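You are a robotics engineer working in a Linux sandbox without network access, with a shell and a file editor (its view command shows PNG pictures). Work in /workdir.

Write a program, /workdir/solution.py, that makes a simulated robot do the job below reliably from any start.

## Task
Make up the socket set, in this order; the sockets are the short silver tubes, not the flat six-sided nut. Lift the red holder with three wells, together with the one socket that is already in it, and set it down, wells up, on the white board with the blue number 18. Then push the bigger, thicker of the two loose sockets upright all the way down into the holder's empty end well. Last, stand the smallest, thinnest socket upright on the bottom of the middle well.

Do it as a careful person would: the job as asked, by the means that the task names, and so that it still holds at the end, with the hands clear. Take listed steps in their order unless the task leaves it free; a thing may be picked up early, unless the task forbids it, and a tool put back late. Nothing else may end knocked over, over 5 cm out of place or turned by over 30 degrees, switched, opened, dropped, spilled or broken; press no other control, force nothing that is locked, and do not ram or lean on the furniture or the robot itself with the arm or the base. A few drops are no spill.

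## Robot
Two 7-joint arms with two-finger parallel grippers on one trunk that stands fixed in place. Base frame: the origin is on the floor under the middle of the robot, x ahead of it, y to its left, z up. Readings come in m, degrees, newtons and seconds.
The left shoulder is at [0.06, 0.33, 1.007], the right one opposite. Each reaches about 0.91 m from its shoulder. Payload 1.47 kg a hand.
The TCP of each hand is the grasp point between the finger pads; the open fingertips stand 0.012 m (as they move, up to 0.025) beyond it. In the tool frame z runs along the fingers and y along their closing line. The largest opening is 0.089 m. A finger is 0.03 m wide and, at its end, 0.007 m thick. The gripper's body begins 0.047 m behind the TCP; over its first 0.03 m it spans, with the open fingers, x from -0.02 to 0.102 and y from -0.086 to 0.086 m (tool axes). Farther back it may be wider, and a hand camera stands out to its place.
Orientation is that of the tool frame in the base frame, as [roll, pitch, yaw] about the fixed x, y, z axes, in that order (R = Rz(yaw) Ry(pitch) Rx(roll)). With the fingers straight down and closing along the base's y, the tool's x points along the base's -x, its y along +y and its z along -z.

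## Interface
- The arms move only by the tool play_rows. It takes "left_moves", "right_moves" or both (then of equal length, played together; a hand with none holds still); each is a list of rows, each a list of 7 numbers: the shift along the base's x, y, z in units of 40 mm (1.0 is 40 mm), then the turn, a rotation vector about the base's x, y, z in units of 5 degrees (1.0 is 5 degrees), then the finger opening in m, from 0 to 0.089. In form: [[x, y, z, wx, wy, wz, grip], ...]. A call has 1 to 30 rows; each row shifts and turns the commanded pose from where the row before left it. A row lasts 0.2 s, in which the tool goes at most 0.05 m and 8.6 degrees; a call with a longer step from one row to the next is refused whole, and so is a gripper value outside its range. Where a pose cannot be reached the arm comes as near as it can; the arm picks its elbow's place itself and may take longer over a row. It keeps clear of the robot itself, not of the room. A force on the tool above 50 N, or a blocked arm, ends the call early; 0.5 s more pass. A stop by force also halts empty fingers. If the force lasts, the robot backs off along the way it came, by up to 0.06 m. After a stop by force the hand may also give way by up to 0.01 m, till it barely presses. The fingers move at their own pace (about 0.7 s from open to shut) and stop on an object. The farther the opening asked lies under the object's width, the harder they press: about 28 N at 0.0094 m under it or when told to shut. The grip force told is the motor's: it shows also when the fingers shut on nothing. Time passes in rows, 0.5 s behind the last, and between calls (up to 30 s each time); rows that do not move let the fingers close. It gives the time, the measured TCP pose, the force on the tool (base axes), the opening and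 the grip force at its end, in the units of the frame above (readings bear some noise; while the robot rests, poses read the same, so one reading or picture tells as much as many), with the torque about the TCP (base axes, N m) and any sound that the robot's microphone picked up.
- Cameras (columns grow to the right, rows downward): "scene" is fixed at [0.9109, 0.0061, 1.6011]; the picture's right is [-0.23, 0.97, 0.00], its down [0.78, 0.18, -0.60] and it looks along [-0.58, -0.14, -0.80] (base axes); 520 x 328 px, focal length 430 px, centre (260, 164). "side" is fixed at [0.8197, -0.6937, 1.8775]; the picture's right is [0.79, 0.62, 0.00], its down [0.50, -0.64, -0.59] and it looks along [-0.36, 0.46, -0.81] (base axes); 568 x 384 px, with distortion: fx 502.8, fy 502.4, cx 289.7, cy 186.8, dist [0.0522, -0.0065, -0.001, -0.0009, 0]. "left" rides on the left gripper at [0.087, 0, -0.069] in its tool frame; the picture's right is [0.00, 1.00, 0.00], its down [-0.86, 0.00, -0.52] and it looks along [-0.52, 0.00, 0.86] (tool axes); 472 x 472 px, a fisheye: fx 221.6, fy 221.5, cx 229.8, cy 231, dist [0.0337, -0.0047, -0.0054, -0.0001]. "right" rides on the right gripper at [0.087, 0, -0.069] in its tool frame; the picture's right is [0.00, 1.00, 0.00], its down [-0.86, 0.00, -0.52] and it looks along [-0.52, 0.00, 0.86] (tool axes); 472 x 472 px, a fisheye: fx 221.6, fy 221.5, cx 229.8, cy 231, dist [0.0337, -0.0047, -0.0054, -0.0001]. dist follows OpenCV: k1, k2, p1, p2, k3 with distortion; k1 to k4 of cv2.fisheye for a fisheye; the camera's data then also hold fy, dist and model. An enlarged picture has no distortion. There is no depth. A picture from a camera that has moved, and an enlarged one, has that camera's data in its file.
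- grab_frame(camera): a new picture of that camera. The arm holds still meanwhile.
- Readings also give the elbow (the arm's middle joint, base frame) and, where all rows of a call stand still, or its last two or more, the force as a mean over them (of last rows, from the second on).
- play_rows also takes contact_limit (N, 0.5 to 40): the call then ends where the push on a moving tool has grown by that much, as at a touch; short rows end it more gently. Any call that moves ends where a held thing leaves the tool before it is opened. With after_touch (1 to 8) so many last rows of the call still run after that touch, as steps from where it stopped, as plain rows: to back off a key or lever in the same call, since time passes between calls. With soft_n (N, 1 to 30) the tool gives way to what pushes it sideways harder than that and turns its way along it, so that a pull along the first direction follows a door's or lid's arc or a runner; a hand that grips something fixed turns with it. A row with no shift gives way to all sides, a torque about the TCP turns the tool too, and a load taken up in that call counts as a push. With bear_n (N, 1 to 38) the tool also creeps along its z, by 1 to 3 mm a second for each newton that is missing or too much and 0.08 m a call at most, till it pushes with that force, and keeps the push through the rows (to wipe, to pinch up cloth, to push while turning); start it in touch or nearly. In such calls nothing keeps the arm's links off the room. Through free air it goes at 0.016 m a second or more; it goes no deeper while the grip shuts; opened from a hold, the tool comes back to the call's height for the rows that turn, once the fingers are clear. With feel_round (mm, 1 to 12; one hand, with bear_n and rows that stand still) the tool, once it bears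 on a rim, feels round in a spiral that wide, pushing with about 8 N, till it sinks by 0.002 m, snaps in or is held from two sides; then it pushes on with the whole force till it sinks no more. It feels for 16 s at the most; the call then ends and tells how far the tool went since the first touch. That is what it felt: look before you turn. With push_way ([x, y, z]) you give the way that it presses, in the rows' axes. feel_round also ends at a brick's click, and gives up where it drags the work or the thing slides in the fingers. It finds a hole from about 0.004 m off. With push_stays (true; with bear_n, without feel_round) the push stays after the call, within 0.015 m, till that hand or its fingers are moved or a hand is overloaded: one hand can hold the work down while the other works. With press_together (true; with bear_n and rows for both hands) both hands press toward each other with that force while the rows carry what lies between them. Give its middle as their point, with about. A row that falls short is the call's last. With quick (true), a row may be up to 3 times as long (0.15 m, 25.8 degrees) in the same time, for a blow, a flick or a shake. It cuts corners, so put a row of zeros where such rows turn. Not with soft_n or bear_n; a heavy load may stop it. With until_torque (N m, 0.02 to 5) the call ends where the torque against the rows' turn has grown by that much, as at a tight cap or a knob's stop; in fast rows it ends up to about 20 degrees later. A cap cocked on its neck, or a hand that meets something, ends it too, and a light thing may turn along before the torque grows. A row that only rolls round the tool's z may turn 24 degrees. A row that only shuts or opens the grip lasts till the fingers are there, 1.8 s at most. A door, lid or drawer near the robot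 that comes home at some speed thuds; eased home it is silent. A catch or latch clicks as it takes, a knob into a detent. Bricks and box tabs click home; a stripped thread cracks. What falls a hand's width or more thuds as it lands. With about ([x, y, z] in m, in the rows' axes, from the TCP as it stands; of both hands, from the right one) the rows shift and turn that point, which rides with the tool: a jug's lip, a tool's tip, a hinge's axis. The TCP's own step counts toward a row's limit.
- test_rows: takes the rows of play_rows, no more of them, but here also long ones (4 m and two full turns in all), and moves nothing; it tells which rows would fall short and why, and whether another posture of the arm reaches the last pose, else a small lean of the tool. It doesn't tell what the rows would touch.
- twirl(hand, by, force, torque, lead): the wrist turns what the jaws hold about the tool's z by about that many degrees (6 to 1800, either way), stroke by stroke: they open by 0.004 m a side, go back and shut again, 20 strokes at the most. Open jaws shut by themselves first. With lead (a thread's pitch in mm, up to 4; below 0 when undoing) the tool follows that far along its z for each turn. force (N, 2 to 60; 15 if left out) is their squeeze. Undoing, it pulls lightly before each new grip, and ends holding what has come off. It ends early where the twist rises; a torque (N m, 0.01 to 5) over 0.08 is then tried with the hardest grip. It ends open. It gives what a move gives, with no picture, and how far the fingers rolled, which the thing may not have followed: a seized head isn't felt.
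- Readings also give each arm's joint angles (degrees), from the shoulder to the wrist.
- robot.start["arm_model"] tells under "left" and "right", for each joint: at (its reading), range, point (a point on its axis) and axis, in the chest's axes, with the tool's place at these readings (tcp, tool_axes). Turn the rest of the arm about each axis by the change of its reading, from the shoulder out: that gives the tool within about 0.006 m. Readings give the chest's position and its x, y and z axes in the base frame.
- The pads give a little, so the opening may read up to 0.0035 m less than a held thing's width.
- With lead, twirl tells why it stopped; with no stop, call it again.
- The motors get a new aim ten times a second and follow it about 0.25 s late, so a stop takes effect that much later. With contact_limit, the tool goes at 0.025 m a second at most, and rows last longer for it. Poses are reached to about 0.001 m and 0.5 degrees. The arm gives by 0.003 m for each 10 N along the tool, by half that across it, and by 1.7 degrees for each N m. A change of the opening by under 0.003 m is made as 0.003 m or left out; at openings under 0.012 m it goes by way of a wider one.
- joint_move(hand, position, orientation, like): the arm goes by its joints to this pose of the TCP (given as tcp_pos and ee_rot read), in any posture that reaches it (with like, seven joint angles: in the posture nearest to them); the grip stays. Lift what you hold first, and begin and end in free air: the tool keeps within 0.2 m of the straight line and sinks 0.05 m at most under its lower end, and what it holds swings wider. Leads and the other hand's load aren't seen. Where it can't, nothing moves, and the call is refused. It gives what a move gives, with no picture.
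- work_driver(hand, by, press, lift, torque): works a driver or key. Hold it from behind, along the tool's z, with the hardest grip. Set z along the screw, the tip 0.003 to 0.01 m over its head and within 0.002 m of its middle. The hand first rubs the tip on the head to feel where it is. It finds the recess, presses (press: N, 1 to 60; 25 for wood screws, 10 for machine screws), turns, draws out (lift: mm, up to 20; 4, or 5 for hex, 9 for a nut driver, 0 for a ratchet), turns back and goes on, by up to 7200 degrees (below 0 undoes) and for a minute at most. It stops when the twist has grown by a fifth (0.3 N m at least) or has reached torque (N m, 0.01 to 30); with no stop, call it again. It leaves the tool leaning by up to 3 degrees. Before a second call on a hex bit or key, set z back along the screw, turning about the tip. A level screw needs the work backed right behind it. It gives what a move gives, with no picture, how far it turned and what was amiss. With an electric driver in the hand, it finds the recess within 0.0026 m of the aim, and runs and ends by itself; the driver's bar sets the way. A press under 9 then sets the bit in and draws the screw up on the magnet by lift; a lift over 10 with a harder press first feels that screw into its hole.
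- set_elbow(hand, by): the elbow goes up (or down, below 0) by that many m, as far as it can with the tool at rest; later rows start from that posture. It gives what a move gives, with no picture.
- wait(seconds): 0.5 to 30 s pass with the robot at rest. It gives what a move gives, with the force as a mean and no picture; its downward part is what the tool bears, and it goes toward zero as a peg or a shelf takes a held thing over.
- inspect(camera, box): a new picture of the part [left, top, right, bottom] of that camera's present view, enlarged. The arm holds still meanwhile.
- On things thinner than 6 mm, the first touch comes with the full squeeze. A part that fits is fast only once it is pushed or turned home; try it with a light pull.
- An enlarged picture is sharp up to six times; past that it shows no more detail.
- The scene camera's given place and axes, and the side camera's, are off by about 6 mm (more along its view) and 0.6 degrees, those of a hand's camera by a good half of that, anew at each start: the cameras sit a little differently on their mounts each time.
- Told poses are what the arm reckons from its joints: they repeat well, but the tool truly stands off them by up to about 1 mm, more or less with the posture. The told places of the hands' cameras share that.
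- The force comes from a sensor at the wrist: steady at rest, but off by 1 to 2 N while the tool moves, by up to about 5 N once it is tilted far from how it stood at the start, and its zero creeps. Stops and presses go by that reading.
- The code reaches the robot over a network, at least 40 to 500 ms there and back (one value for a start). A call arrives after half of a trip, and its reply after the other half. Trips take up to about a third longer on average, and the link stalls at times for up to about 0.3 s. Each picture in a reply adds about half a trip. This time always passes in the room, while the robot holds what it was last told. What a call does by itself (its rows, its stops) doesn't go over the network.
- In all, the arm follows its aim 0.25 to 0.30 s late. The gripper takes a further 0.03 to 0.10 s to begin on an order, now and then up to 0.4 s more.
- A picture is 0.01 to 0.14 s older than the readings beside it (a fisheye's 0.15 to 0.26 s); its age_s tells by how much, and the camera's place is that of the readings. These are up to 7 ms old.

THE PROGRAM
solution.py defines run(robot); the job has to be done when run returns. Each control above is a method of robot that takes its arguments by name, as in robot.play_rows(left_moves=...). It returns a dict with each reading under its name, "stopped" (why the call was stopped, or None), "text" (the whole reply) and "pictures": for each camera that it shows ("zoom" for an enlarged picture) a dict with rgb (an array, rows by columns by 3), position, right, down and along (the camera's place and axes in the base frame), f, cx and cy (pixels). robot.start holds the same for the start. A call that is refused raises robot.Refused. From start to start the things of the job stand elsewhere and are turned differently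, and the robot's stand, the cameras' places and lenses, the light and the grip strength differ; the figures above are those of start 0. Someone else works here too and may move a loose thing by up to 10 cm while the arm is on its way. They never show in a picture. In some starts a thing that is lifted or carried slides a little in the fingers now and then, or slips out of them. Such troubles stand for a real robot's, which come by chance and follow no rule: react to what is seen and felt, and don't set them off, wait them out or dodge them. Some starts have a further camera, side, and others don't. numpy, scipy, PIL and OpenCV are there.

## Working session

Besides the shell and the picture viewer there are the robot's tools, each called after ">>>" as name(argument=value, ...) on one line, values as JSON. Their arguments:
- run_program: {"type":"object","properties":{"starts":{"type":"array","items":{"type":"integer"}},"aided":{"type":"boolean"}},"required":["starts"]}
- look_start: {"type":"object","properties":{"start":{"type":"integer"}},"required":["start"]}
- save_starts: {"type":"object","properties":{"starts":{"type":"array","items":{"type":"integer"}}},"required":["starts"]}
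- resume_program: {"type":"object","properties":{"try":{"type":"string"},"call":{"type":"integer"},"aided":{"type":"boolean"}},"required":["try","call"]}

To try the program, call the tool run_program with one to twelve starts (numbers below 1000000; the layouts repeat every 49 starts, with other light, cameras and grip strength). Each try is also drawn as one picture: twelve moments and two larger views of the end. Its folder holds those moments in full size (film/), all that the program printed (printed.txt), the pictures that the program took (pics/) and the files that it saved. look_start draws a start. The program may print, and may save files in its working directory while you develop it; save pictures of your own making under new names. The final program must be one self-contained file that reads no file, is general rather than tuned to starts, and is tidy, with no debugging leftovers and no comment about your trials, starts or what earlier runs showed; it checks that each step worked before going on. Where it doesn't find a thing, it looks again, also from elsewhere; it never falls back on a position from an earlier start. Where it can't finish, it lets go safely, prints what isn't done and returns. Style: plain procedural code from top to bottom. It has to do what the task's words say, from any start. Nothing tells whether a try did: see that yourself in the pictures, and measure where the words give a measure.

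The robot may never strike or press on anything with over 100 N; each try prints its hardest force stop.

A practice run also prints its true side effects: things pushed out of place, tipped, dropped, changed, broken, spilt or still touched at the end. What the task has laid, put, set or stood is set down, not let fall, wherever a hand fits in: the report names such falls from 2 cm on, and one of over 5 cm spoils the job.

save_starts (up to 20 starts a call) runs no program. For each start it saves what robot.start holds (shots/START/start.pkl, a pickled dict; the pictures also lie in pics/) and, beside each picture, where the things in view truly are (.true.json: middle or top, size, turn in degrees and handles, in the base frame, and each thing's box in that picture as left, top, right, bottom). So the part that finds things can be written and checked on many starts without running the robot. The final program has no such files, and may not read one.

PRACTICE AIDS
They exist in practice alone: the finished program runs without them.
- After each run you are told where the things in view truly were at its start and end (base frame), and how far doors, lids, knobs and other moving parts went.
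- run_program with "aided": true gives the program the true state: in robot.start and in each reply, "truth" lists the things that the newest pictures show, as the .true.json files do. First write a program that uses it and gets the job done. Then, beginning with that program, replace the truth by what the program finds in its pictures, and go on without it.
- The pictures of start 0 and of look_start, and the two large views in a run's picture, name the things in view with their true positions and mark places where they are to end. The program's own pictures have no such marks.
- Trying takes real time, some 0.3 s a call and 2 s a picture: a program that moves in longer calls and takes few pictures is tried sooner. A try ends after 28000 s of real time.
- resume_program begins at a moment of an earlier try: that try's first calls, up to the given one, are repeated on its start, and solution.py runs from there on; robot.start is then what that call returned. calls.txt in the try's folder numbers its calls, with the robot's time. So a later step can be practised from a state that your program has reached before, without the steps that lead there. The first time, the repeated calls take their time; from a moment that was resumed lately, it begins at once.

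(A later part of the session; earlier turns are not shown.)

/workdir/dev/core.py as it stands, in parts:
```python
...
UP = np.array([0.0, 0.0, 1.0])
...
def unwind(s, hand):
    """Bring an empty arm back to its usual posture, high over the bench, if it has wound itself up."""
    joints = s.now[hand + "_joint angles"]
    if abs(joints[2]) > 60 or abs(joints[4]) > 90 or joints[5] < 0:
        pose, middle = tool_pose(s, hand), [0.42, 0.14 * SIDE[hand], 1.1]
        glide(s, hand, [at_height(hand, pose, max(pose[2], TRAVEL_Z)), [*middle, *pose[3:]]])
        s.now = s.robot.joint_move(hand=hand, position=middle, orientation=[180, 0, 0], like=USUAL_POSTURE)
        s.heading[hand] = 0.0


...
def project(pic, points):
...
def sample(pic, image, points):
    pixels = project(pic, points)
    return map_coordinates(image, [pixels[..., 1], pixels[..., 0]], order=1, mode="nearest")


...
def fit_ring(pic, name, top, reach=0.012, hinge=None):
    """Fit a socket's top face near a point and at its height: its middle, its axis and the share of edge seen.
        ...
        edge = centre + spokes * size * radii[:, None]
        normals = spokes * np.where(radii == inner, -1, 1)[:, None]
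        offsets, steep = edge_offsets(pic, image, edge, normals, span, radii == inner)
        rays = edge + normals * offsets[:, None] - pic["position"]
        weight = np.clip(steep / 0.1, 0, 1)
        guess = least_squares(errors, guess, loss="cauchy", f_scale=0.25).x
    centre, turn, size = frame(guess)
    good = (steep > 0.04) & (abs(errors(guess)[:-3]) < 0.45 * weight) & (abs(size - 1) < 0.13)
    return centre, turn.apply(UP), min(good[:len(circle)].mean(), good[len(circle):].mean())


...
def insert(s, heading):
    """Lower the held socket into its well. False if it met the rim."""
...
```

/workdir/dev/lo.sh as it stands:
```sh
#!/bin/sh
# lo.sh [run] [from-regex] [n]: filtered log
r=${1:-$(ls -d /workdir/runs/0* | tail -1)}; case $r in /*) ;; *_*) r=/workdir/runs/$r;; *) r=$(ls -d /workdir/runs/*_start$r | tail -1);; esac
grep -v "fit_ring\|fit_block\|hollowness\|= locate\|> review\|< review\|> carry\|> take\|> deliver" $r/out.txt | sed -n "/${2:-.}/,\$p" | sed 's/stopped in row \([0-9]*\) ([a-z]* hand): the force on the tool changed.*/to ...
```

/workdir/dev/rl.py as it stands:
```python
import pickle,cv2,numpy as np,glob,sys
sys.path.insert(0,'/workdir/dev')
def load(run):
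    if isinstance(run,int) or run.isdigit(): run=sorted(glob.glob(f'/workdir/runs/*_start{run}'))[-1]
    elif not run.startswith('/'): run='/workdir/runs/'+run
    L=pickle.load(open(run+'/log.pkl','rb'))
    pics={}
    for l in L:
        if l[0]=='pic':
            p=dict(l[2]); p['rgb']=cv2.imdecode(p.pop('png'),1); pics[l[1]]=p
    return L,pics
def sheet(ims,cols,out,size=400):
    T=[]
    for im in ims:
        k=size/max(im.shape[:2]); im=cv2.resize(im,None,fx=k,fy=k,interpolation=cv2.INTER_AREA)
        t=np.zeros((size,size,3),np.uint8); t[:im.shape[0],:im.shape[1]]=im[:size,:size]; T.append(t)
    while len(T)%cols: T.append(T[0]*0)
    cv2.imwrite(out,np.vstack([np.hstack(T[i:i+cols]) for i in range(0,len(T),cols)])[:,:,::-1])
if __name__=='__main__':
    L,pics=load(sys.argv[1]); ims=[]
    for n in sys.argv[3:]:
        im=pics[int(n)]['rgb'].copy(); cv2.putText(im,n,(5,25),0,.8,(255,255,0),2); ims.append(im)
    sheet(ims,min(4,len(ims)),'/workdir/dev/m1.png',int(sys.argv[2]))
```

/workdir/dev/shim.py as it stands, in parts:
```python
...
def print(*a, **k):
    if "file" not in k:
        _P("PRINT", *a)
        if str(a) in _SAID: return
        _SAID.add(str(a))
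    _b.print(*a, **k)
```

```bash
cd /workdir; python dev/audit.py 021; sh dev/lo.sh 021_start25 "fetch(holder)" 150 | grep -v truth
```

```text
021_start2 surveys 1 holder,r,112,0>0,D big,r,50,0>0,D small,r,-70,0>0,D | ring bi70:0.79 biH108:0.79 bi101:0.85 | block ho91:0.38 ho145:0.44 ho107:0.45 | press ['0.8538'] | j3 51 | rim 0 early [] unwound 0 nofollow 0
021_start10 surveys 3 holder,r,8,0>0,D holder,l,8,0>0,D big,r,30,0>0,D small,r,0,35>35,R small,r,10,0>0,D small,l,-60,0>0,D | ring sm223:0.38 se76:0.4 se76:0.54 | block bo152:0.28 ho76:0.44 ho158:0.44 | press ['0.8538'] | j3 135 | rim 0 early [] unwound 1 nofollow 0
021_start14 surveys 3 holder,r,112,0>0,D big,r,60,0>0,D big,l,-58,-30>60,R big,r,40,0>0,D big,r,80,0>0,D small,l,-10,8>8,D | ring bi101:0.77 biH181:0.77 bi70:0.83 | block ho313:0.44 ho78:0.47 ho271:0.5 | press ['0.8542'] | j3 55 | rim 0 early [] unwound 1 nofollow 0
021_start17 surveys 4 holder,l,-52,8>8,D big,r,50,0>0,D big,r,60,0>0,D big,r,60,0>0,D big,r,20,0>0,D small,r,-0,28>28,R small,r,20,0>0,D | ring bi105:0.17 bi314:0.58 biH306:0.77 | block ho357:0.44 ho365:0.47 ho305:0.5 | press ['0.8539'] | j3 51 | rim 0 early [] unwound 0 nofollow 0
021_start20 surveys 2 holder,l,-32,18>18,D big,r,40,0>0,D small,l,-40,5>5,D small,l,-137,-30>58,R small,l,-30,2>2,D | ring biH115:0.65 bi70:0.73 smH223:0.77 | block ho95:0.28 ho79:0.44 ho82:0.44 | press ['0.8537'] | j3 137 | rim 0 early [] unwound 1 nofollow 0
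021_start25 surveys 6 holder,l,-24,0>0,D holder,l,-24,0>0,D big,l,-40,0>0,D small,l,-20,25>25,R small,r,20,0>0,D small,l,-50,0>0,D small,r,44,-40>9,D small,l,-50,0>0,D | ring smH234:0.0 smH243:0.0 smH261:0.0 | block ho179:0.34 ho535:0.34 bo536:0.42 | press ['0.8543'] | j3 78 | rim 4 early ['394'] unwound 2 nofollow 0
 139.2 > fetch(holder)
 186.0 = choose -> <holder left -24 0>0 D> 
 190.7 = check_wells() -> True 
 196.6 #83 left 4 [0.395, 0.2222, 0.8072] F [0.4, 0.4, -0.1] w 0.064 
 202.3 #88 left None [0.4104, 0.2108, 0.8294] F [-0.5, 0.4, 0.0] w 0.0 stopped in row 5 (left hand): the held thing left the tool; the commanded pose is now the 
 202.3 PRINT Trouble: stopped in row 5 (left hand): the held thing left the tool
 202.3 > recover(1)
 203.8 > let_go()
 205.7 STEP after call 90 ['seated']
 205.7 > survey()
 265.6 = find_bumps(<(119788, 3)>) -> ((14, [0.3499 0.2610 0.7975]), (10.5, [0.4134 0.2094 0.8010]), (10, [0.3596 0.0860 0.8115]), (9.5, [0.4075 0.2467 0.7975])) 
 265.6 places {'board': '[0.4500 -0.1480 0.7800 268.0]', 'holder': '[0.4000 0.2180 0.7800 156.0]', 'big': '[0.3630 0.1070 0.7800 0.0000]', 'small': '[0.8210 0.0130 0.7800 0.0000]', 'seated': 'None'}
 265.6 STEP after call 139 ['seated']
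 265.6 > fetch(holder)
 293.2 = choose -> <holder left -24 0>0 D> 
 297.9 = check_wells() -> True 
 303.8 #149 left 4 [0.4058, 0.2152, 0.8074] F [0.2, 0.5, 0.4] w 0.0636 
 318.3 carry -> (315, [0.4500 -0.1480 0.7920 135.0])
 318.3 > set_down(315, [0.4479 -0.1559 0.7920 135.0])
 324.5 #159 left 8 [0.4538, -0.1613, 0.8196] F [0.1, 0.8, 0.3] w 0.04 touch
 329.1 = check_wells() -> True 
 329.1 STEP after call 164 ['seated']
 329.1 > fetch(big)
 329.1 = choose -> <big left -40 0>0 D> 
 343.1 #172 left 4 [0.3617, 0.1054, 0.821] F [0.2, 0.4, -0.2] w 0.0452 
 354.7 carry -> (314.6, [0.4214 -0.1288 0.7950 0.0000])
 354.7 > insert(314.6)
 354.7 held middle [0.4217 -0.1288 0.8406]
 360.2 #182 left 4 [0.4212, -0.1289, 0.8454] F [0.4, 0.2, 0.2] w 0.0279 touch
 366.1 #183 left 22 [0.4199, -0.1274, 0.8335] F [0.4, 0.2, -0.2] w 0.0279 touch
 370.7 < insert -> True 
 370.7 STEP after call 186 ['big', 'seated']
 370.7 > press_home()
 372.3 = check_wells() -> True 
 380.1 #191 left 4 [0.4194, -0.1278, 0.8544] F [0.4, 0.2, 0.1] w 0.0 touch
 385.5 #192 left 38 [0.4196, -0.1276, 0.8543] F [-0.4, 0.8, 1.1] w 0.0 touch
 388.5 STEP after call 194 ['big', 'seated']
 388.5 > fetch(small)
 388.5 = choose -> <small left -20 25>25 R> 
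 402.6 #202 left 4 [0.8104, 0.0151, 0.8246] F [1.6, 0.4, -0.2] w 0.0364 
 406.0 > rest()
 414.0 carry -> (-43.3, [0.5800 -0.1600 0.7800 -383.3])
 414.0 > set_down(-43.3, [0.5800 -0.1600 0.7800 -383.3])
 414.0 held middle [0.5806 -0.1606 0.8247]
 420.0 #211 left 4 [0.5727, -0.153, 0.8259] F [1.4, 0.1, 0.2] w 0.0185 touch
 424.6 STEP after call 214 ['big', 'seated']
 424.6 > fetch(small)
 439.7 = choose -> <small right 20 0>0 D> 
 450.9 #225 right 4 [0.5809, -0.1585, 0.8215] F [-0.1, 0.2, 0.7] w 0.0368 
 463.2 carry -> (134.5, [0.4479 -0.1560 0.7950 0.0000])
 463.2 > insert(135)
 463.2 held middle [0.4473 -0.1554 0.8396]
 467.1 #236 right 4 [0.4489, -0.1568, 0.8526] F [-0.1, 0.2, 1.0] w 0.0185 touch
 468.7 < insert -> False 
 480.4 carry -> (315, [0.4486 -0.1558 0.7950 0.0000])
 480.4 > insert(314.7)
 480.4 held middle [0.4475 -0.1552 0.8401]
 486.1 #246 right 4 [0.4502, -0.1549, 0.8526] F [-0.6, -0.1, 1.0] w 0.0185 touch
 487.6 < insert -> False 
 499.4 carry -> (134.7, [0.4491 -0.1560 0.7950 0.0000])
 499.4 > insert(135)
 499.4 held middle [0.4486 -0.1555 0.8404]
 503.3 #255 right 4 [0.4491, -0.1569, 0.8524] F [-0.1, -0.2, 1.0] w 0.0185 touch
 504.8 < insert -> False 
 508.1 carry -> (135, [0.4487 -0.1559 0.7950 0.0000])
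 508.1 > insert(135.1)
 508.1 held middle [0.4488 -0.1561 0.8398]
 513.8 #264 right 4 [0.4492, -0.1563, 0.8525] F [-0.1, 0.1, 1.0] w 0.0185 touch
 515.4 < insert -> False 
 518.9 #268 right None [0.4482, -0.1569, 0.8655] F [-0.2, 0.1, 0.9] w 0.0 stopped in row 4 (right hand): the held thing left the tool; the commanded pose is now the 
 518.9 PRINT Trouble: stopped in row 4 (right hand): the held thing left the tool
 518.9 > recover(1)
 520.6 > let_go()
 522.3 STEP after call 270 ['big', 'seated']
 522.3 > retrieve(small)
 522.3 > survey()
 596.6 = find_bumps(<(114879, 3)>) -> ((23, [0.9487 -0.1761 0.7975]), (18, [0.5569 0.3618 0.7975]), (16.5, [0.4688 -0.2476 0.8220]), (14.5, [0.9878 0.0736 0.7975]), (13, [0.8843 -0.1310 0.7975])) 
 596.6 places {'board': '[0.4487 -0.1491 0.7800 269.2]', 'holder': '[0.4485 -0.1560 0.7920 135.1]', 'big': 'None', 'small': '[0.4650 -0.1420 0.7920 0.0000]', 'seated': 'None'}
 596.6 STEP after call 322 ['big', 'seated']
 596.6 > fetch(small)
 631.9 = choose -> <small left -50 0>0 D> 
 638.0 STEP after call 330 ['big', 'seated']
 638.0 > retrieve(small)
 638.0 > survey()
 700.9 = find_bumps(<(109906, 3)>) -> ((37.5, [0.4605 -0.1459 0.8220]), (15, [0.4076 -0.1556 0.8045]), (14, [0.5569 0.3066 0.8010]), (11, [0.4920 -0.2108 0.8010])) 
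 700.9 places {'board': '[0.4487 -0.1491 0.7800 269.2]', 'holder': '[0.4485 -0.1560 0.7920 135.1]', 'big': 'None', 'small': 'None', 'seated': 'None'}
 700.9 > examine(small, [0.4605 -0.1459 0.8160])
 700.9 > look_around([0.4605 -0.1459 0.8160])
 734.4 unwound right [-38, 0, 63, 120, 0, 60, 0] [24, -14, 3, 109, 1, 84, 27]
 736.9 < look_around -> pics 
 736.9 = fit_tube(pics, small, [0.4605 -0.1459 0.8160]) -> (0.4015, [0.4554 -0.1509 0.8123], [0.5374 0.5275 0.6580]) 
 736.9 > stand_up(small, [0.4554 -0.1509 0.8123], [0.5374 0.5275 0.6580])
 736.9 = choose -> <small right 44 -40>9 D> 
 749.4 #394 right 4 [0.4635, -0.1425, 0.8421] F [-0.1, 0.6, 0.5] w 0.0352 touch
 754.1 #397 right None [0.4647, -0.142, 0.8656] F [0.0, 0.3, 0.2] w 0.0 stopped in row 4 (right hand): the held thing left the tool; the commanded pose is now the 
 754.1 PRINT Trouble: stopped in row 4 (right hand): the held thing left the tool
 754.1 > recover(1)
 755.6 > let_go()
 757.4 STEP after call 399 ['big', 'seated']
 757.4 > retrieve(small)
 757.4 > survey()
 829.3 = find_bumps(<(110657, 3)>) -> ((31.5, [0.4515 -0.1583 0.8290]), (11.5, [0.4934 -0.2094 0.7975]), (9, [0.4073 -0.1555 0.8045]), (9, [0.9707 0.0151 0.7940])) 
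 829.3 places {'board': '[0.4487 -0.1491 0.7800 269.2]', 'holder': '[0.4485 -0.1560 0.7920 135.1]', 'big': 'None', 'small': '[0.8810 -0.1790 0.7800 0.0000]', 'seated': 'None'}
 829.3 STEP after call 451 ['big', 'seated']
 829.3 > fetch(small)
 829.3 = choose -> None 
 829.3 PRINT Trouble: no hand can take the small
 829.3 > recover(1)
 853.6 > let_go()
 853.6 STEP after call 452 ['big', 'seated']
 853.6 > retrieve(small)
 853.6 > survey()
 924.1 = find_bumps(<(116299, 3)>) -> ((32, [0.4523 -0.1592 0.8290]), (29, [0.9477 -0.1754 0.7940]), (18, [0.9855 0.0750 0.8010]), (17.5, [0.4697 -0.2486 0.8220]), (15, [0.5576 0.3611 0.7975])) 
 924.1 places {'board': '[0.4487 -0.1491 0.7800 269.2]', 'holder': '[0.4485 -0.1560 0.7920 135.1]', 'big': 'None', 'small': 'None', 'seated': 'None'}
 924.1 > examine(small, [0.4523 -0.1592 0.8230])
 924.1 > look_around([0.4523 -0.1592 0.8230])
 956.2 < look_around -> pics 
 956.2 = fit_tube(pics, small, [0.4523 -0.1592 0.8230]) -> (0.4345, [0.4517 -0.1609 0.8121], [0.0113 0.0034 0.9999]) [1.1s]
 956.2 < examine -> True [1.2s]
 956.2 STEP after call 510 ['big', 'seated']
 956.2 > fetch(small)
 969.4 = choose -> <small left -50 0>0 D> 
 981.3 #520 left 4 [0.4514, -0.1606, 0.8364] F [0.5, 0.4, -0.2] w 0.0368 
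 988.6 carry -> (315.1, [0.4485 -0.1560 0.7950 0.0000])
```

```bash
cd /workdir; sed -n '/STEP after call 214/,/STEP after call 270/p' runs/021_start25/out.txt | grep "truth\|fit_ring\|#" | cut -c1-220; python dev/rl.py 021_start25 420 209 222 226 234 243 252 261
```

```text
 444.5      truth ('socket', 0.018) ([0.581, -0.16, 0.797], -88.0, 0)
 444.5   = fit_ring(pic223, small, [0.5800 -0.1600 0.8140]) -> ([0.5813 -0.1591 0.8140], [0.0074 0.0022 1.0000], 1) 
 450.9   #225 right 4 [0.5809, -0.1585, 0.8215] F [-0.1, 0.2, 0.7] w 0.0368  
 450.9   = fit_ring(pic226, small, [0.5813 -0.1591 0.8140]) -> ([0.5813 -0.1587 0.8140], [0.0040 0.0062 1.0000], 1) 
 463.2       truth ('socket', 0.018) ([0.448, -0.157, 0.825], 0.0, 2)
 463.2        truth ('socket', 0.018) ([0.449, -0.157, 0.825], 0.0, 2)
 463.2     = fit_ring(pic234, small, [0.4473 -0.1554 0.8566], 0.014, [0.7120 0.7022 -0.0000]) -> ([0.4534 -0.1637 0.8566], [0.0974 -0.0843 0.9917], 0) 
 467.1     #236 right 4 [0.4489, -0.1568, 0.8526] F [-0.1, 0.2, 1.0] w 0.0185 stopped in row 5 (right hand): the force on the tool changed by as much as was asked; the  
 480.4       truth ('socket', 0.026) ([0.421, -0.128, 0.813], -78.0, 0)
 480.4       truth ('socket', 0.018) ([0.447, -0.154, 0.825], 180.0, 2)
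 480.4     = fit_ring(pic243, small, [0.4475 -0.1552 0.8571], 0.014, [-0.7071 -0.7071 -0.0017]) -> ([0.4443 -0.1518 0.8571], [-0.0110 0.0013 0.9999], 0) 
 486.1     #246 right 4 [0.4502, -0.1549, 0.8526] F [-0.6, -0.1, 1.0] w 0.0185 stopped in row 6 (right hand): the force on the tool changed by as much as was asked; the  
 499.4       truth ('socket', 0.018) ([0.45, -0.157, 0.825], 0.0, 2)
 499.4     = fit_ring(pic253, small, [0.4487 -0.1556 0.8574], 0.014, [0.7108 0.7034 -0.0017]) -> ([0.4536 -0.1638 0.8574], [0.0346 -0.0445 0.9984], 0.4167) 
 503.3     #255 right 4 [0.4491, -0.1569, 0.8524] F [-0.1, -0.2, 1.0] w 0.0185 stopped in row 5 (right hand): the force on the tool changed by as much as was asked; the  
 508.1     = fit_ring(pic261, small, [0.4487 -0.1560 0.8568], 0.014, [0.7059 0.7083 0.0017]) -> ([0.4535 -0.1642 0.8568], [0.0547 -0.0336 0.9979], 0) 
 513.8     #264 right 4 [0.4492, -0.1563, 0.8525] F [-0.1, 0.1, 1.0] w 0.0185 stopped in row 6 (right hand): the force on the tool changed by as much as was asked; the  
 518.9    #268 right None [0.4482, -0.1569, 0.8655] F [-0.2, 0.1, 0.9] w 0.0 stopped in row 4 (right hand): the held thing left the tool; the commanded pose is now the Traceback (most recent call last):
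  File "/workdir/dev/rl.py", line 22, in <module>
    im=pics[int(n)]['rgb'].copy(); cv2.putText(im,n,(5,25),0,.8,(255,255,0),2); ims.append(im)
       ~~~~^^^^^^^^
KeyError: 222
```

```bash
cd /workdir; python dev/rl.py 021_start25 330 209 223 226 234 243 253 261; sed -n '/#225 /,/#236 /p' runs/021_start25/out.txt | cut -c1-200; python - <<'E'
import sys; sys.path.insert(0,'dev')
import rl
L,p=rl.load('021_start25')
for l in L:
    if l[0]=='move' and 224<l[1]<238: print(l[1], l[3]['clock'], l[3][l[2]+'_tcp_pos'], l[3][l[2]+'_gripper_width'], l[3][l[2]+'_grip_force'], l[3][l[2]+'_contact_force'])
E
```

```text
 450.9   #225 right 4 [0.5809, -0.1585, 0.8215] F [-0.1, 0.2, 0.7] w 0.0368  
 450.9   = fit_ring(pic226, small, [0.5813 -0.1591 0.8140]) -> ([0.5813 -0.1587 0.8140], [0.0040 0.0062 1.0000], 1) 
 455.8   > deliver()
 463.2    carry -> (134.5, [0.4479 -0.1560 0.7950 0.0000])
 463.2       truth ('socket', 0.018) ([0.448, -0.157, 0.825], 0.0, 2)
 463.2    = fit_block(pic233, holder, [0.4479 -0.1560 0.7920 134.5]) -> ([0.4486 -0.1558 0.7920 135.0], 0.4375) 
 463.2    > insert(135)
 463.2        truth ('socket', 0.018) ([0.449, -0.157, 0.825], 0.0, 2)
 463.2     = fit_ring(pic234, small, [0.4473 -0.1554 0.8566], 0.014, [0.7120 0.7022 -0.0000]) -> ([0.4534 -0.1637 0.8566], [0.0974 -0.0843 0.9917], 0) 
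 463.2        held middle [0.4473 -0.1554 0.8396]
 467.1     #236 right 4 [0.4489, -0.1568, 0.8526] F [-0.1, 0.2, 1.0] w 0.0185 stopped in row 5 (right hand): the force on the tool changed by as much as was asked; the  
225 450.9 [0.5809, -0.1585, 0.8215] 0.0368 0.1 [-0.1, 0.2, 0.7]
227 452.8 [0.5827, -0.159, 0.8217] 0.0368 0.0 [-0.2, 0.1, 0.6]
228 454.3 [0.5811, -0.1585, 0.8218] 0.0368 0.0 [-0.2, -0.2, 0.6]
229 455.8 [0.5807, -0.1586, 0.8217] 0.0185 25.9 [-0.1, -0.2, 1.0]
231 461.6 [0.4479, -0.1568, 0.8878] 0.0185 25.9 [0.2, 0.2, 0.6]
232 463.2 [0.4472, -0.156, 0.8643] 0.0185 25.7 [-0.2, 0.1, 0.4]
235 465.4 [0.4484, -0.157, 0.8559] 0.0185 25.9 [0.0, 0.1, 0.7]
236 467.1 [0.4489, -0.1568, 0.8526] 0.0185 25.8 [-0.1, 0.2, 1.0]
237 468.7 [0.4479, -0.1562, 0.8713] 0.0185 26.0 [-0.2, 0.2, 0.5]
```

View /workdir/dev/m1.png

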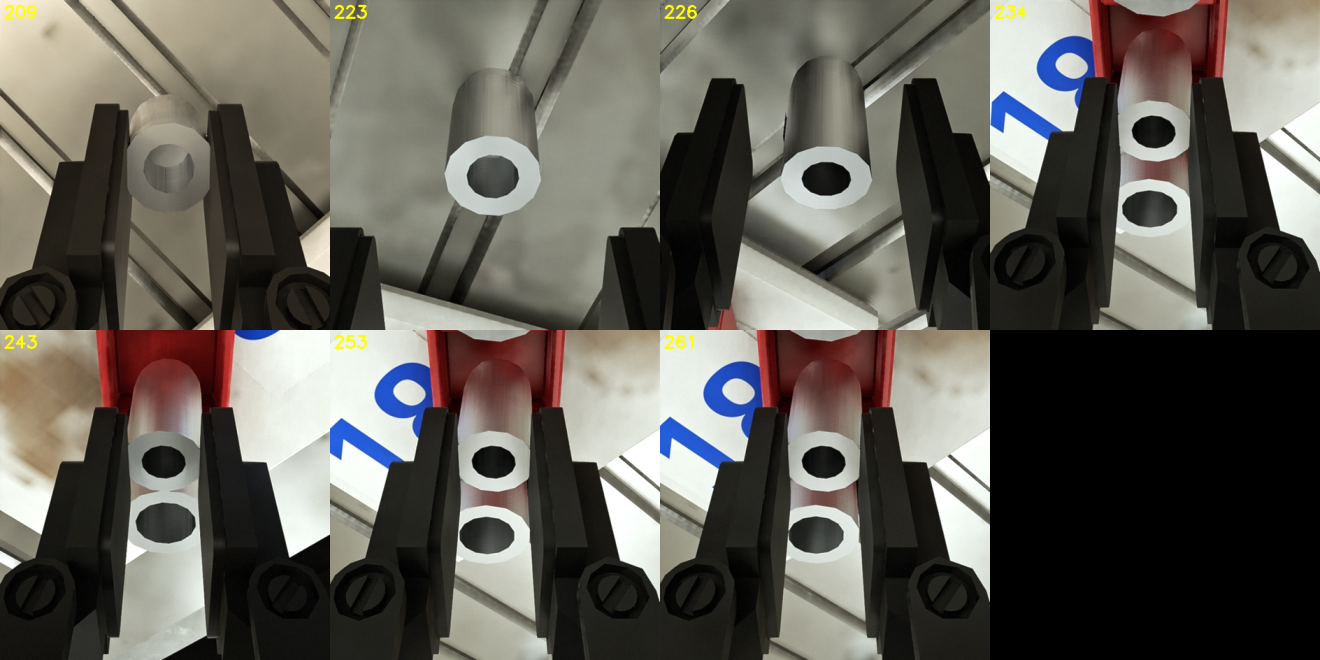

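```bash
cd /workdir; for r in 10 20; do echo == $r; sh dev/lo.sh 021_start$r "fetch(holder)" 200 | grep -v "truth\|STEP\|held middle\|check_wells() -> True\|find_bumps\|press_home\|#[0-9]* [a-z]* [234]" | cut -c1-170; done; grep "fit_ring" runs/021_start10/out.txt | awk '{print}' | grep "pic76\|pic223" | cut -c1-200
```

```text
== 10
 138.9 > fetch(holder)
 138.9 = choose -> <holder right 8 0>0 D> 
 180.4 = check_wells() -> False 
 180.4 > retrieve(seated)
 180.4 > survey()
 256.4 places {'board': '[0.4980 -0.0960 0.7800 172.0]', 'holder': '[0.5370 0.1748 0.7800 8.0]', 'big': '[0.6750 -0.0290 0.7800 0.0000]', 'small': '[0.9010 -0.1710 0.7800
 256.4 > examine(seated, [0.4987 0.1683 0.8125])
 256.4 > look_around([0.4987 0.1683 0.8125])
 301.5 < look_around -> pics 
 301.5 = fit_tube(pics, seated, [0.4987 0.1683 0.8125]) -> (0.4233, [0.4974 0.1691 0.7994], [0.0135 0.0240 0.9996]) [1.1s]
 301.5 < examine -> True [1.2s]
 301.5 > fetch(holder)
 301.5 = choose -> <holder left 8 0>0 D> 
 326.5 carry -> (315, [0.4980 -0.0960 0.7920 315.0])
 326.5 > set_down(315, [0.4970 -0.0955 0.7920 315.0])
 332.2 #154 left 8 [0.4917, -0.0907, 0.8251] F [-0.1, 0.2, -0.3] w 0.0401 touch
 337.0 > fetch(big)
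 352.0 = choose -> <big right 30 0>0 D> 
 375.1 carry -> (494.5, [0.5249 -0.1245 0.7950 0.0000])
 375.1 > insert(494.4)
 392.1 < insert -> True 
 409.2 > fetch(small)
 409.2 = choose -> <small right 0 35>35 R> 
 432.3 > rest()
 445.2 carry -> (10.2, [0.5600 -0.2400 0.7800 10.2])
 445.2 > set_down(10.2, [0.5600 -0.2400 0.7800 10.2])
 456.6 > fetch(small)
 465.7 unwound right [107, 17, -90, 142, 74, 10, -58] [26, -13, 2, 109, 0, 84, 28]
 465.7 = choose -> <small right 10 0>0 D> 
 470.8 > retrieve(small)
 470.8 > survey()
 545.8 places {'board': '[0.4966 -0.0981 0.7800 173.4]', 'holder': '[0.4959 -0.0972 0.7920 314.3]', 'big': 'None', 'small': '[0.4990 -0.2210 0.7800 0.0000]', 'seated': 'N
 545.8 > fetch(small)
 580.8 = choose -> <small left -60 0>0 D> 
 602.6 carry -> (314.3, [0.4959 -0.0972 0.7950 0.0000])
 602.6 > insert(314.3)
 615.0 < insert -> True 
 616.6 > let_go()
 626.4 PRINT The socket set is made up.
== 20
 141.0 > fetch(holder)
 187.6 = choose -> <holder left -32 18>18 D> 
 214.5 carry -> (315, [0.5620 -0.1740 0.7920 315.0])
 214.5 > set_down(315, [0.5582 -0.1752 0.7920 315.0])
 221.3 #91 left 8 [0.5759, -0.1915, 0.8231] F [0.4, -0.7, -0.2] w 0.0399 touch
 226.3 > fetch(big)
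 241.8 = choose -> <big right 40 0>0 D> 
 266.7 carry -> (495.2, [0.5876 -0.2032 0.7950 0.0000])
 266.7 > insert(495.1)
 282.9 < insert -> True 
 301.0 > fetch(small)
 318.8 = choose -> <small left -40 5>5 D> 
 337.8 #146 left None [0.6871, 0.0675, 0.8414] F [0.2, -0.2, 0.4] w 0.0 stopped in row 11 (left hand): the held thing left the tool; the commanded pose is now the 
 337.8 PRINT Trouble: stopped in row 11 (left hand): the held thing left the tool
 337.8 > recover(1)
 339.4 > let_go()
 341.2 > retrieve(small)
 341.2 > survey()
 407.5 places {'board': '[0.5593 -0.1748 0.7800 202.1]', 'holder': '[0.5587 -0.1752 0.7920 315.3]', 'big': 'None', 'small': 'None', 'seated': 'None'}
 407.5 > examine(small, [0.6824 0.0810 0.7915])
 407.5 > look_around([0.6824 0.0810 0.7915])
 459.2 < look_around -> pics 
 459.2 = fit_tube(pics, small, [0.6824 0.0810 0.7915]) -> (0.2987, [0.6840 0.0833 0.7880], [-0.7312 -0.6816 0.0281]) [1.5s]
 459.2 > stand_up(small, [0.6840 0.0833 0.7880], [-0.7312 -0.6816 0.0281])
 459.2 = choose -> <small left -137 -30>58 R> 
 483.8 > rest()
 496.3 carry -> (-31.43, [0.6000 0.0000 0.7800 -31.4])
 496.3 > set_down(-31.43, [0.6000 0.0000 0.7800 -31.4])
 507.2 < examine -> True [3.4s]
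 507.2 > fetch(small)
 519.4 unwound left [78, 26, -45, 119, 160, 18, -143] [26, -14, 2, 109, 1, 84, 27]
 519.4 = choose -> <small left -30 2>2 D> 
 542.2 carry -> (315.3, [0.5587 -0.1752 0.7950 0.0000])
 542.2 > insert(315.6)
 556.4 < insert -> True 
 574.3 > let_go()
 583.5 PRINT The socket set is made up.
 180.4   = fit_ring(pic76, seated, [0.4974 0.1692 0.8170]) -> ([0.4979 0.1691 0.8170], [0.0218 0.0005 0.9998], 0.5417) 
 180.4   = fit_ring(pic76, seated, [0.5766 0.1804 0.8170]) -> ([0.5761 0.1851 0.8170], [-0.0168 -0.0249 0.9995], 0.3958) 
 470.8   = fit_ring(pic223, small, [0.5600 -0.2400 0.8140]) -> ([0.5634 -0.2290 0.8140], [0.1811 -0.0028 0.9835], 0.375) 
```

```bash
cd /workdir; python dev/rl.py 021_start10 640 76; python - <<'E'
import sys; sys.path.insert(0,'dev')
import rl
for r,a,b in (('021_start10',196,224),('021_start20',222,236)):
  L,p=rl.load(r)
  for l in L:
    if l[0]=='move' and a<l[1]<b: print(l[1], l[2][0], l[3][l[2]+'_tcp_pos'], l[3][l[2]+'_ee_rot'], [round(x) for x in l[3][l[2]+'_joint angles']], l[3][l[2]+'_elbow'])
E
```

```text
197 r [0.7048, -0.1483, 0.9292] [-179.9, -17.7, 67.6] [30, 37, -26, 78, 34, 62, -73] [0.2559, -0.2449, 1.2142]
198 r [0.8843, -0.1708, 0.9297] [180.0, -34.7, -0.3] [25, 70, -42, 34, 38, 49, 4] [0.337, -0.24, 1.0691]
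199 r [0.8864, -0.1715, 0.8756] [180.0, -34.9, 0.2] [26, 73, -40, 39, 38, 42, 2] [0.3371, -0.2318, 1.0549]
201 r [0.8863, -0.1726, 0.8659] [179.7, -35.3, -0.1] [27, 73, -40, 40, 38, 40, 2] [0.336, -0.229, 1.053]
202 r [0.8861, -0.1727, 0.825] [179.7, -35.3, -0.1] [26, 77, -39, 40, 39, 36, 2] [0.3391, -0.2291, 1.0349]
204 r [0.8861, -0.1727, 0.8251] [-179.5, -35.1, -0.1] [26, 76, -38, 41, 39, 36, 1] [0.3391, -0.23, 1.036]
205 r [0.8859, -0.1725, 0.826] [-179.7, -35.0, 0.0] [26, 76, -38, 40, 39, 37, 1] [0.3391, -0.2302, 1.035]
207 r [0.732, -0.2614, 0.905] [-179.9, -35.1, 5.2] [42, 32, -38, 105, 50, 18, -34] [0.2241, -0.2261, 1.2329]
208 r [0.549, -0.2409, 0.8588] [-179.8, -35.4, 10.0] [32, 8, -10, 137, 91, -6, -80] [0.1431, -0.2878, 1.2899]
209 r [0.5415, -0.2434, 0.8474] [179.5, -34.1, 10.3] [32, 9, -10, 137, 94, -6, -83] [0.1472, -0.2851, 1.2878]
210 r [0.5461, -0.2425, 0.8551] [-179.9, -35.4, 10.0] [33, 9, -11, 136, 101, -6, -90] [0.1462, -0.286, 1.2888]
212 r [0.5467, -0.2416, 0.8423] [-179.9, -34.9, 10.5] [36, 11, -15, 133, 109, -4, -99] [0.155, -0.2779, 1.2839]
213 r [0.5471, -0.2412, 0.8259] [-179.8, -34.9, 10.5] [41, 15, -21, 131, 121, -1, -109] [0.164, -0.264, 1.2779]
214 r [0.5465, -0.2421, 0.826] [-179.9, -34.9, 10.5] [41, 15, -22, 131, 121, -1, -110] [0.164, -0.264, 1.2779]
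215 r [0.5463, -0.2414, 0.8559] [-179.9, -35.1, 10.5] [32, 8, -10, 137, 93, -5, -82] [0.143, -0.2879, 1.29]
216 r [0.5467, -0.2421, 0.8954] [-180.0, -34.9, 10.6] [107, 17, -90, 142, 74, 10, -58] [0.0851, -0.233, 1.287]
217 r [0.4193, -0.1398, 1.1007] [-180.0, -34.9, 10.6] [146, 63, -136, 138, 50, 62, -20] [-0.1209, -0.1609, 1.1718]
221 r [0.5599, -0.2401, 0.9303] [-179.8, 0.1, 9.7] [17, 9, -8, 112, 2, 59, -1] [0.157, -0.307, 1.288]
222 r [0.5598, -0.2399, 0.8718] [179.9, -0.2, 10.2] [17, 14, -7, 117, 2, 50, -1] [0.176, -0.301, 1.2799]
224 l [0.5792, 0.013, 0.8291] [-179.7, -58.3, -31.6] [56, 27, -24, 119, 172, 22, -162] [0.177, 0.1971, 1.2461]
225 l [0.5803, 0.0125, 0.8095] [-179.8, -58.7, -31.5] [75, 37, -42, 120, 166, 28, -144] [0.1481, 0.1409, 1.219]
226 l [0.5795, 0.0131, 0.8094] [-179.8, -58.6, -31.5] [75, 36, -43, 120, 166, 28, -144] [0.1481, 0.1409, 1.2199]
227 l [0.5797, 0.0129, 0.8395] [-179.9, -58.7, -31.5] [76, 32, -44, 120, 163, 24, -143] [0.1412, 0.1569, 1.2351]
228 l [0.5794, 0.0128, 0.8799] [-179.8, -58.7, -31.6] [78, 26, -45, 119, 160, 18, -143] [0.1321, 0.179, 1.2532]
229 l [0.4202, 0.14, 1.0994] [-179.8, -58.6, -31.5] [146, 76, -137, 156, 90, 59, -62] [-0.148, 0.147, 1.116]
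233 l [0.5992, 0.0003, 0.9295] [-179.6, -2.6, -29.9] [28, 32, 6, 80, -4, 66, 4] [0.234, 0.2341, 1.2291]
234 l [0.5993, 0.0006, 0.8718] [179.9, -2.6, -29.8] [27, 35, 6, 85, -4, 58, 4] [0.2443, 0.23, 1.2179]
```

View /workdir/dev/m1.png

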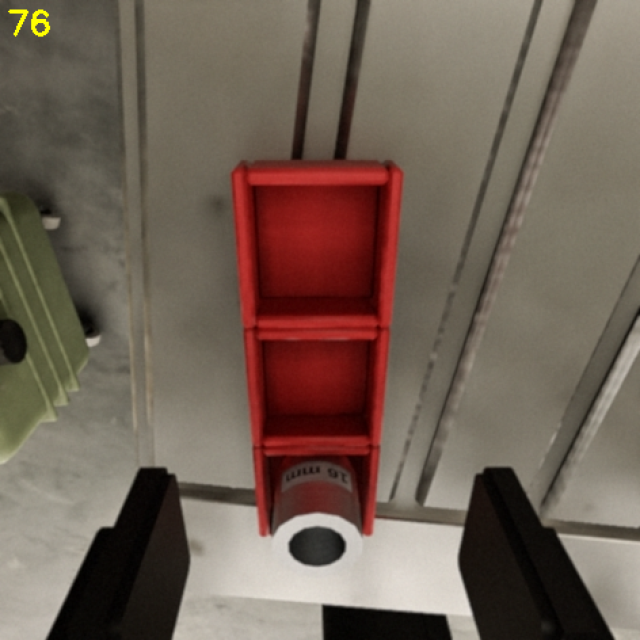

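```bash
cd /workdir/dev; cat > ringstat.py <<'E'
import glob,pickle,numpy as np,cv2,inspect,core,rl
from core import *
src=inspect.getsource(core.fit_ring).replace("min(good[:len(circle)].mean(), good[len(circle):].mean())","(good[:len(circle)].mean(), good[len(circle):].mean(), size)")
exec(src)
rows=[]
for run in sorted(glob.glob('/workdir/runs/01[4-9]*')+glob.glob('/workdir/runs/02*')):
    try: L,pics=rl.load(run)
    except Exception as e: continue
    for l in L:
        if l[0]=='fit_ring' and l[3][2]<0.72 and l[1] in pics:
            try: c,ax,(i,o,sz)=fit_ring(pics[l[1]],*l[2])
            except Exception as e: continue
            p=pics[l[1]]; uv=project(p,c); r=int(p['f']*0.022/np.linalg.norm(c-p['position']))
            im=cv2.getRectSubPix(p['rgb'],(2*r,2*r),tuple(float(v) for v in uv)); im=cv2.resize(im,(150,150))
            cv2.putText(im,f"{l[2][0][:2]}{'H'*(len(l[2])>3)} {i:.2f} {o:.2f}",(2,14),0,.5,(255,255,0),2); cv2.putText(im,f"{run.split('start')[1]}#{l[1]} {sz:.2f}",(2,145),0,.45,(0,255,255),1)
            rows.append((i+o,im))
rows.sort(key=lambda r:-r[0]); print(len(rows))
rl.sheet([r[1] for r in rows[:54]],9,'m1.png',150)
E
time python ringstat.py
```

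```text
31
real	0m12.031s
user	0m10.428s
sys	0m0.909s
```

View /workdir/dev/m1.png

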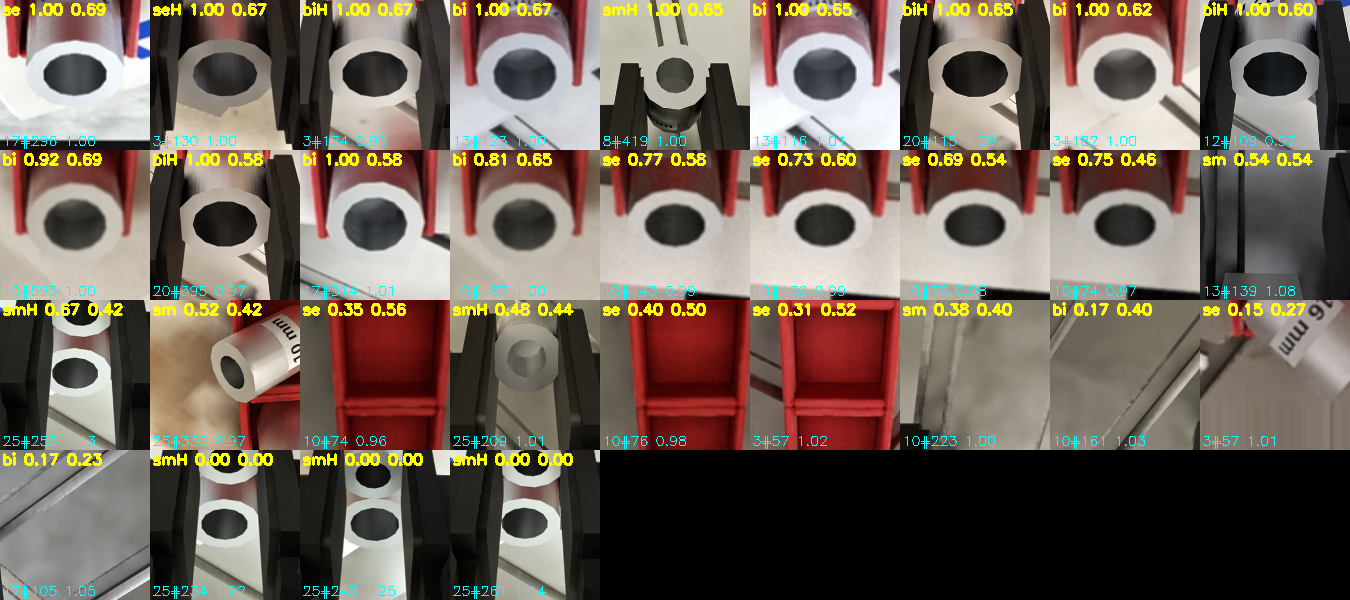

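```bash
cd /workdir/dev; cat > ringstat.py <<'E'
import glob,pickle,numpy as np,cv2,inspect,core,rl
from core import *
src=inspect.getsource(core.fit_ring).replace("    return centre, turn.apply(UP), min(good[:len(circle)].mean(), good[len(circle):].mean())","""    bore, face = (sample(pic, image, centre + size * radius * turn.apply(circle)) for radius in (inner - 0.0012, (inner + outer) / 2))
    even = (abs(face - np.median(face)) < 0.06) & (face > bore + 0.08)
    return centre, turn.apply(UP),(good[:len(circle)].mean(), good[len(circle):].mean(), even.mean(), size)""")
exec(src)
rows=[]
for run in sorted(glob.glob('/workdir/runs/01[4-9]*')+glob.glob('/workdir/runs/02*')):
    try: L,pics=rl.load(run)
    except Exception as e: continue
    for l in L:
        if l[0]=='fit_ring' and l[1] in pics:
            try: c,ax,(i,o,e,sz)=fit_ring(pics[l[1]],*l[2])
            except Exception as e: continue
            rows.append(((i+o+e)/3,f"{l[2][0][:2]}{'H'*(len(l[2])>3)} {run.split('start')[1]}#{l[1]} {i:.2f} {o:.2f} {e:.2f} sz{sz:.2f}"))
rows.sort(); print(len(rows))
for r in rows[:32]: print(round(r[0],2),r[1])
E
time python ringstat.py
```

```text
461
0.15 bi 17#105 0.17 0.23 0.04 sz1.05
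0.15 se 3#57 0.15 0.27 0.04 sz1.01
0.17 smH 25#243 0.00 0.00 0.50 sz1.25
0.21 bi 10#161 0.17 0.40 0.06 sz1.03
0.24 smH 25#234 0.00 0.00 0.71 sz1.22
0.25 smH 25#261 0.00 0.00 0.75 sz1.14
0.26 sm 10#223 0.38 0.40 0.00 sz1.00
0.31 se 3#57 0.31 0.52 0.10 sz1.02
0.35 smH 25#209 0.48 0.44 0.15 sz1.01
0.37 se 10#74 0.35 0.56 0.19 sz0.96
0.38 se 10#76 0.40 0.50 0.23 sz0.98
0.38 sm 13#139 0.54 0.54 0.06 sz1.08
0.46 sm 25#330 0.52 0.42 0.44 sz0.97
0.6 smH 13#207 0.94 0.77 0.08 sz1.00
0.6 smH 21#140 0.96 0.79 0.04 sz1.00
0.62 smH 25#253 0.67 0.42 0.77 sz1.13
0.65 biH 20#395 1.00 0.58 0.35 sz0.97
0.67 biH 20#115 1.00 0.65 0.35 sz1.00
0.67 se 7#77 0.88 0.92 0.21 sz1.01
0.67 biH 12#109 1.00 0.60 0.42 sz0.97
0.68 bi 17#232 1.00 0.92 0.12 sz1.00
0.68 bi 20#108 1.00 0.85 0.19 sz1.00
0.68 biH 3#174 1.00 0.67 0.38 sz0.99
0.68 smH 10#211 1.00 0.79 0.25 sz1.00
0.68 smH 3#205 1.00 0.85 0.19 sz0.98
0.69 smH 20#453 1.00 0.73 0.33 sz0.98
0.69 bi 20#103 1.00 0.85 0.23 sz1.00
0.7 biH 10#585 1.00 0.73 0.38 sz0.98
0.7 biH 21#109 0.98 0.81 0.31 sz0.99
0.71 bi 17#166 1.00 0.92 0.21 sz1.01
0.71 biH 2#108 1.00 0.79 0.33 sz1.00
0.71 smH 21#161 1.00 0.75 0.38 sz0.99
real	0m22.023s
user	0m21.171s
sys	0m1.027s
```

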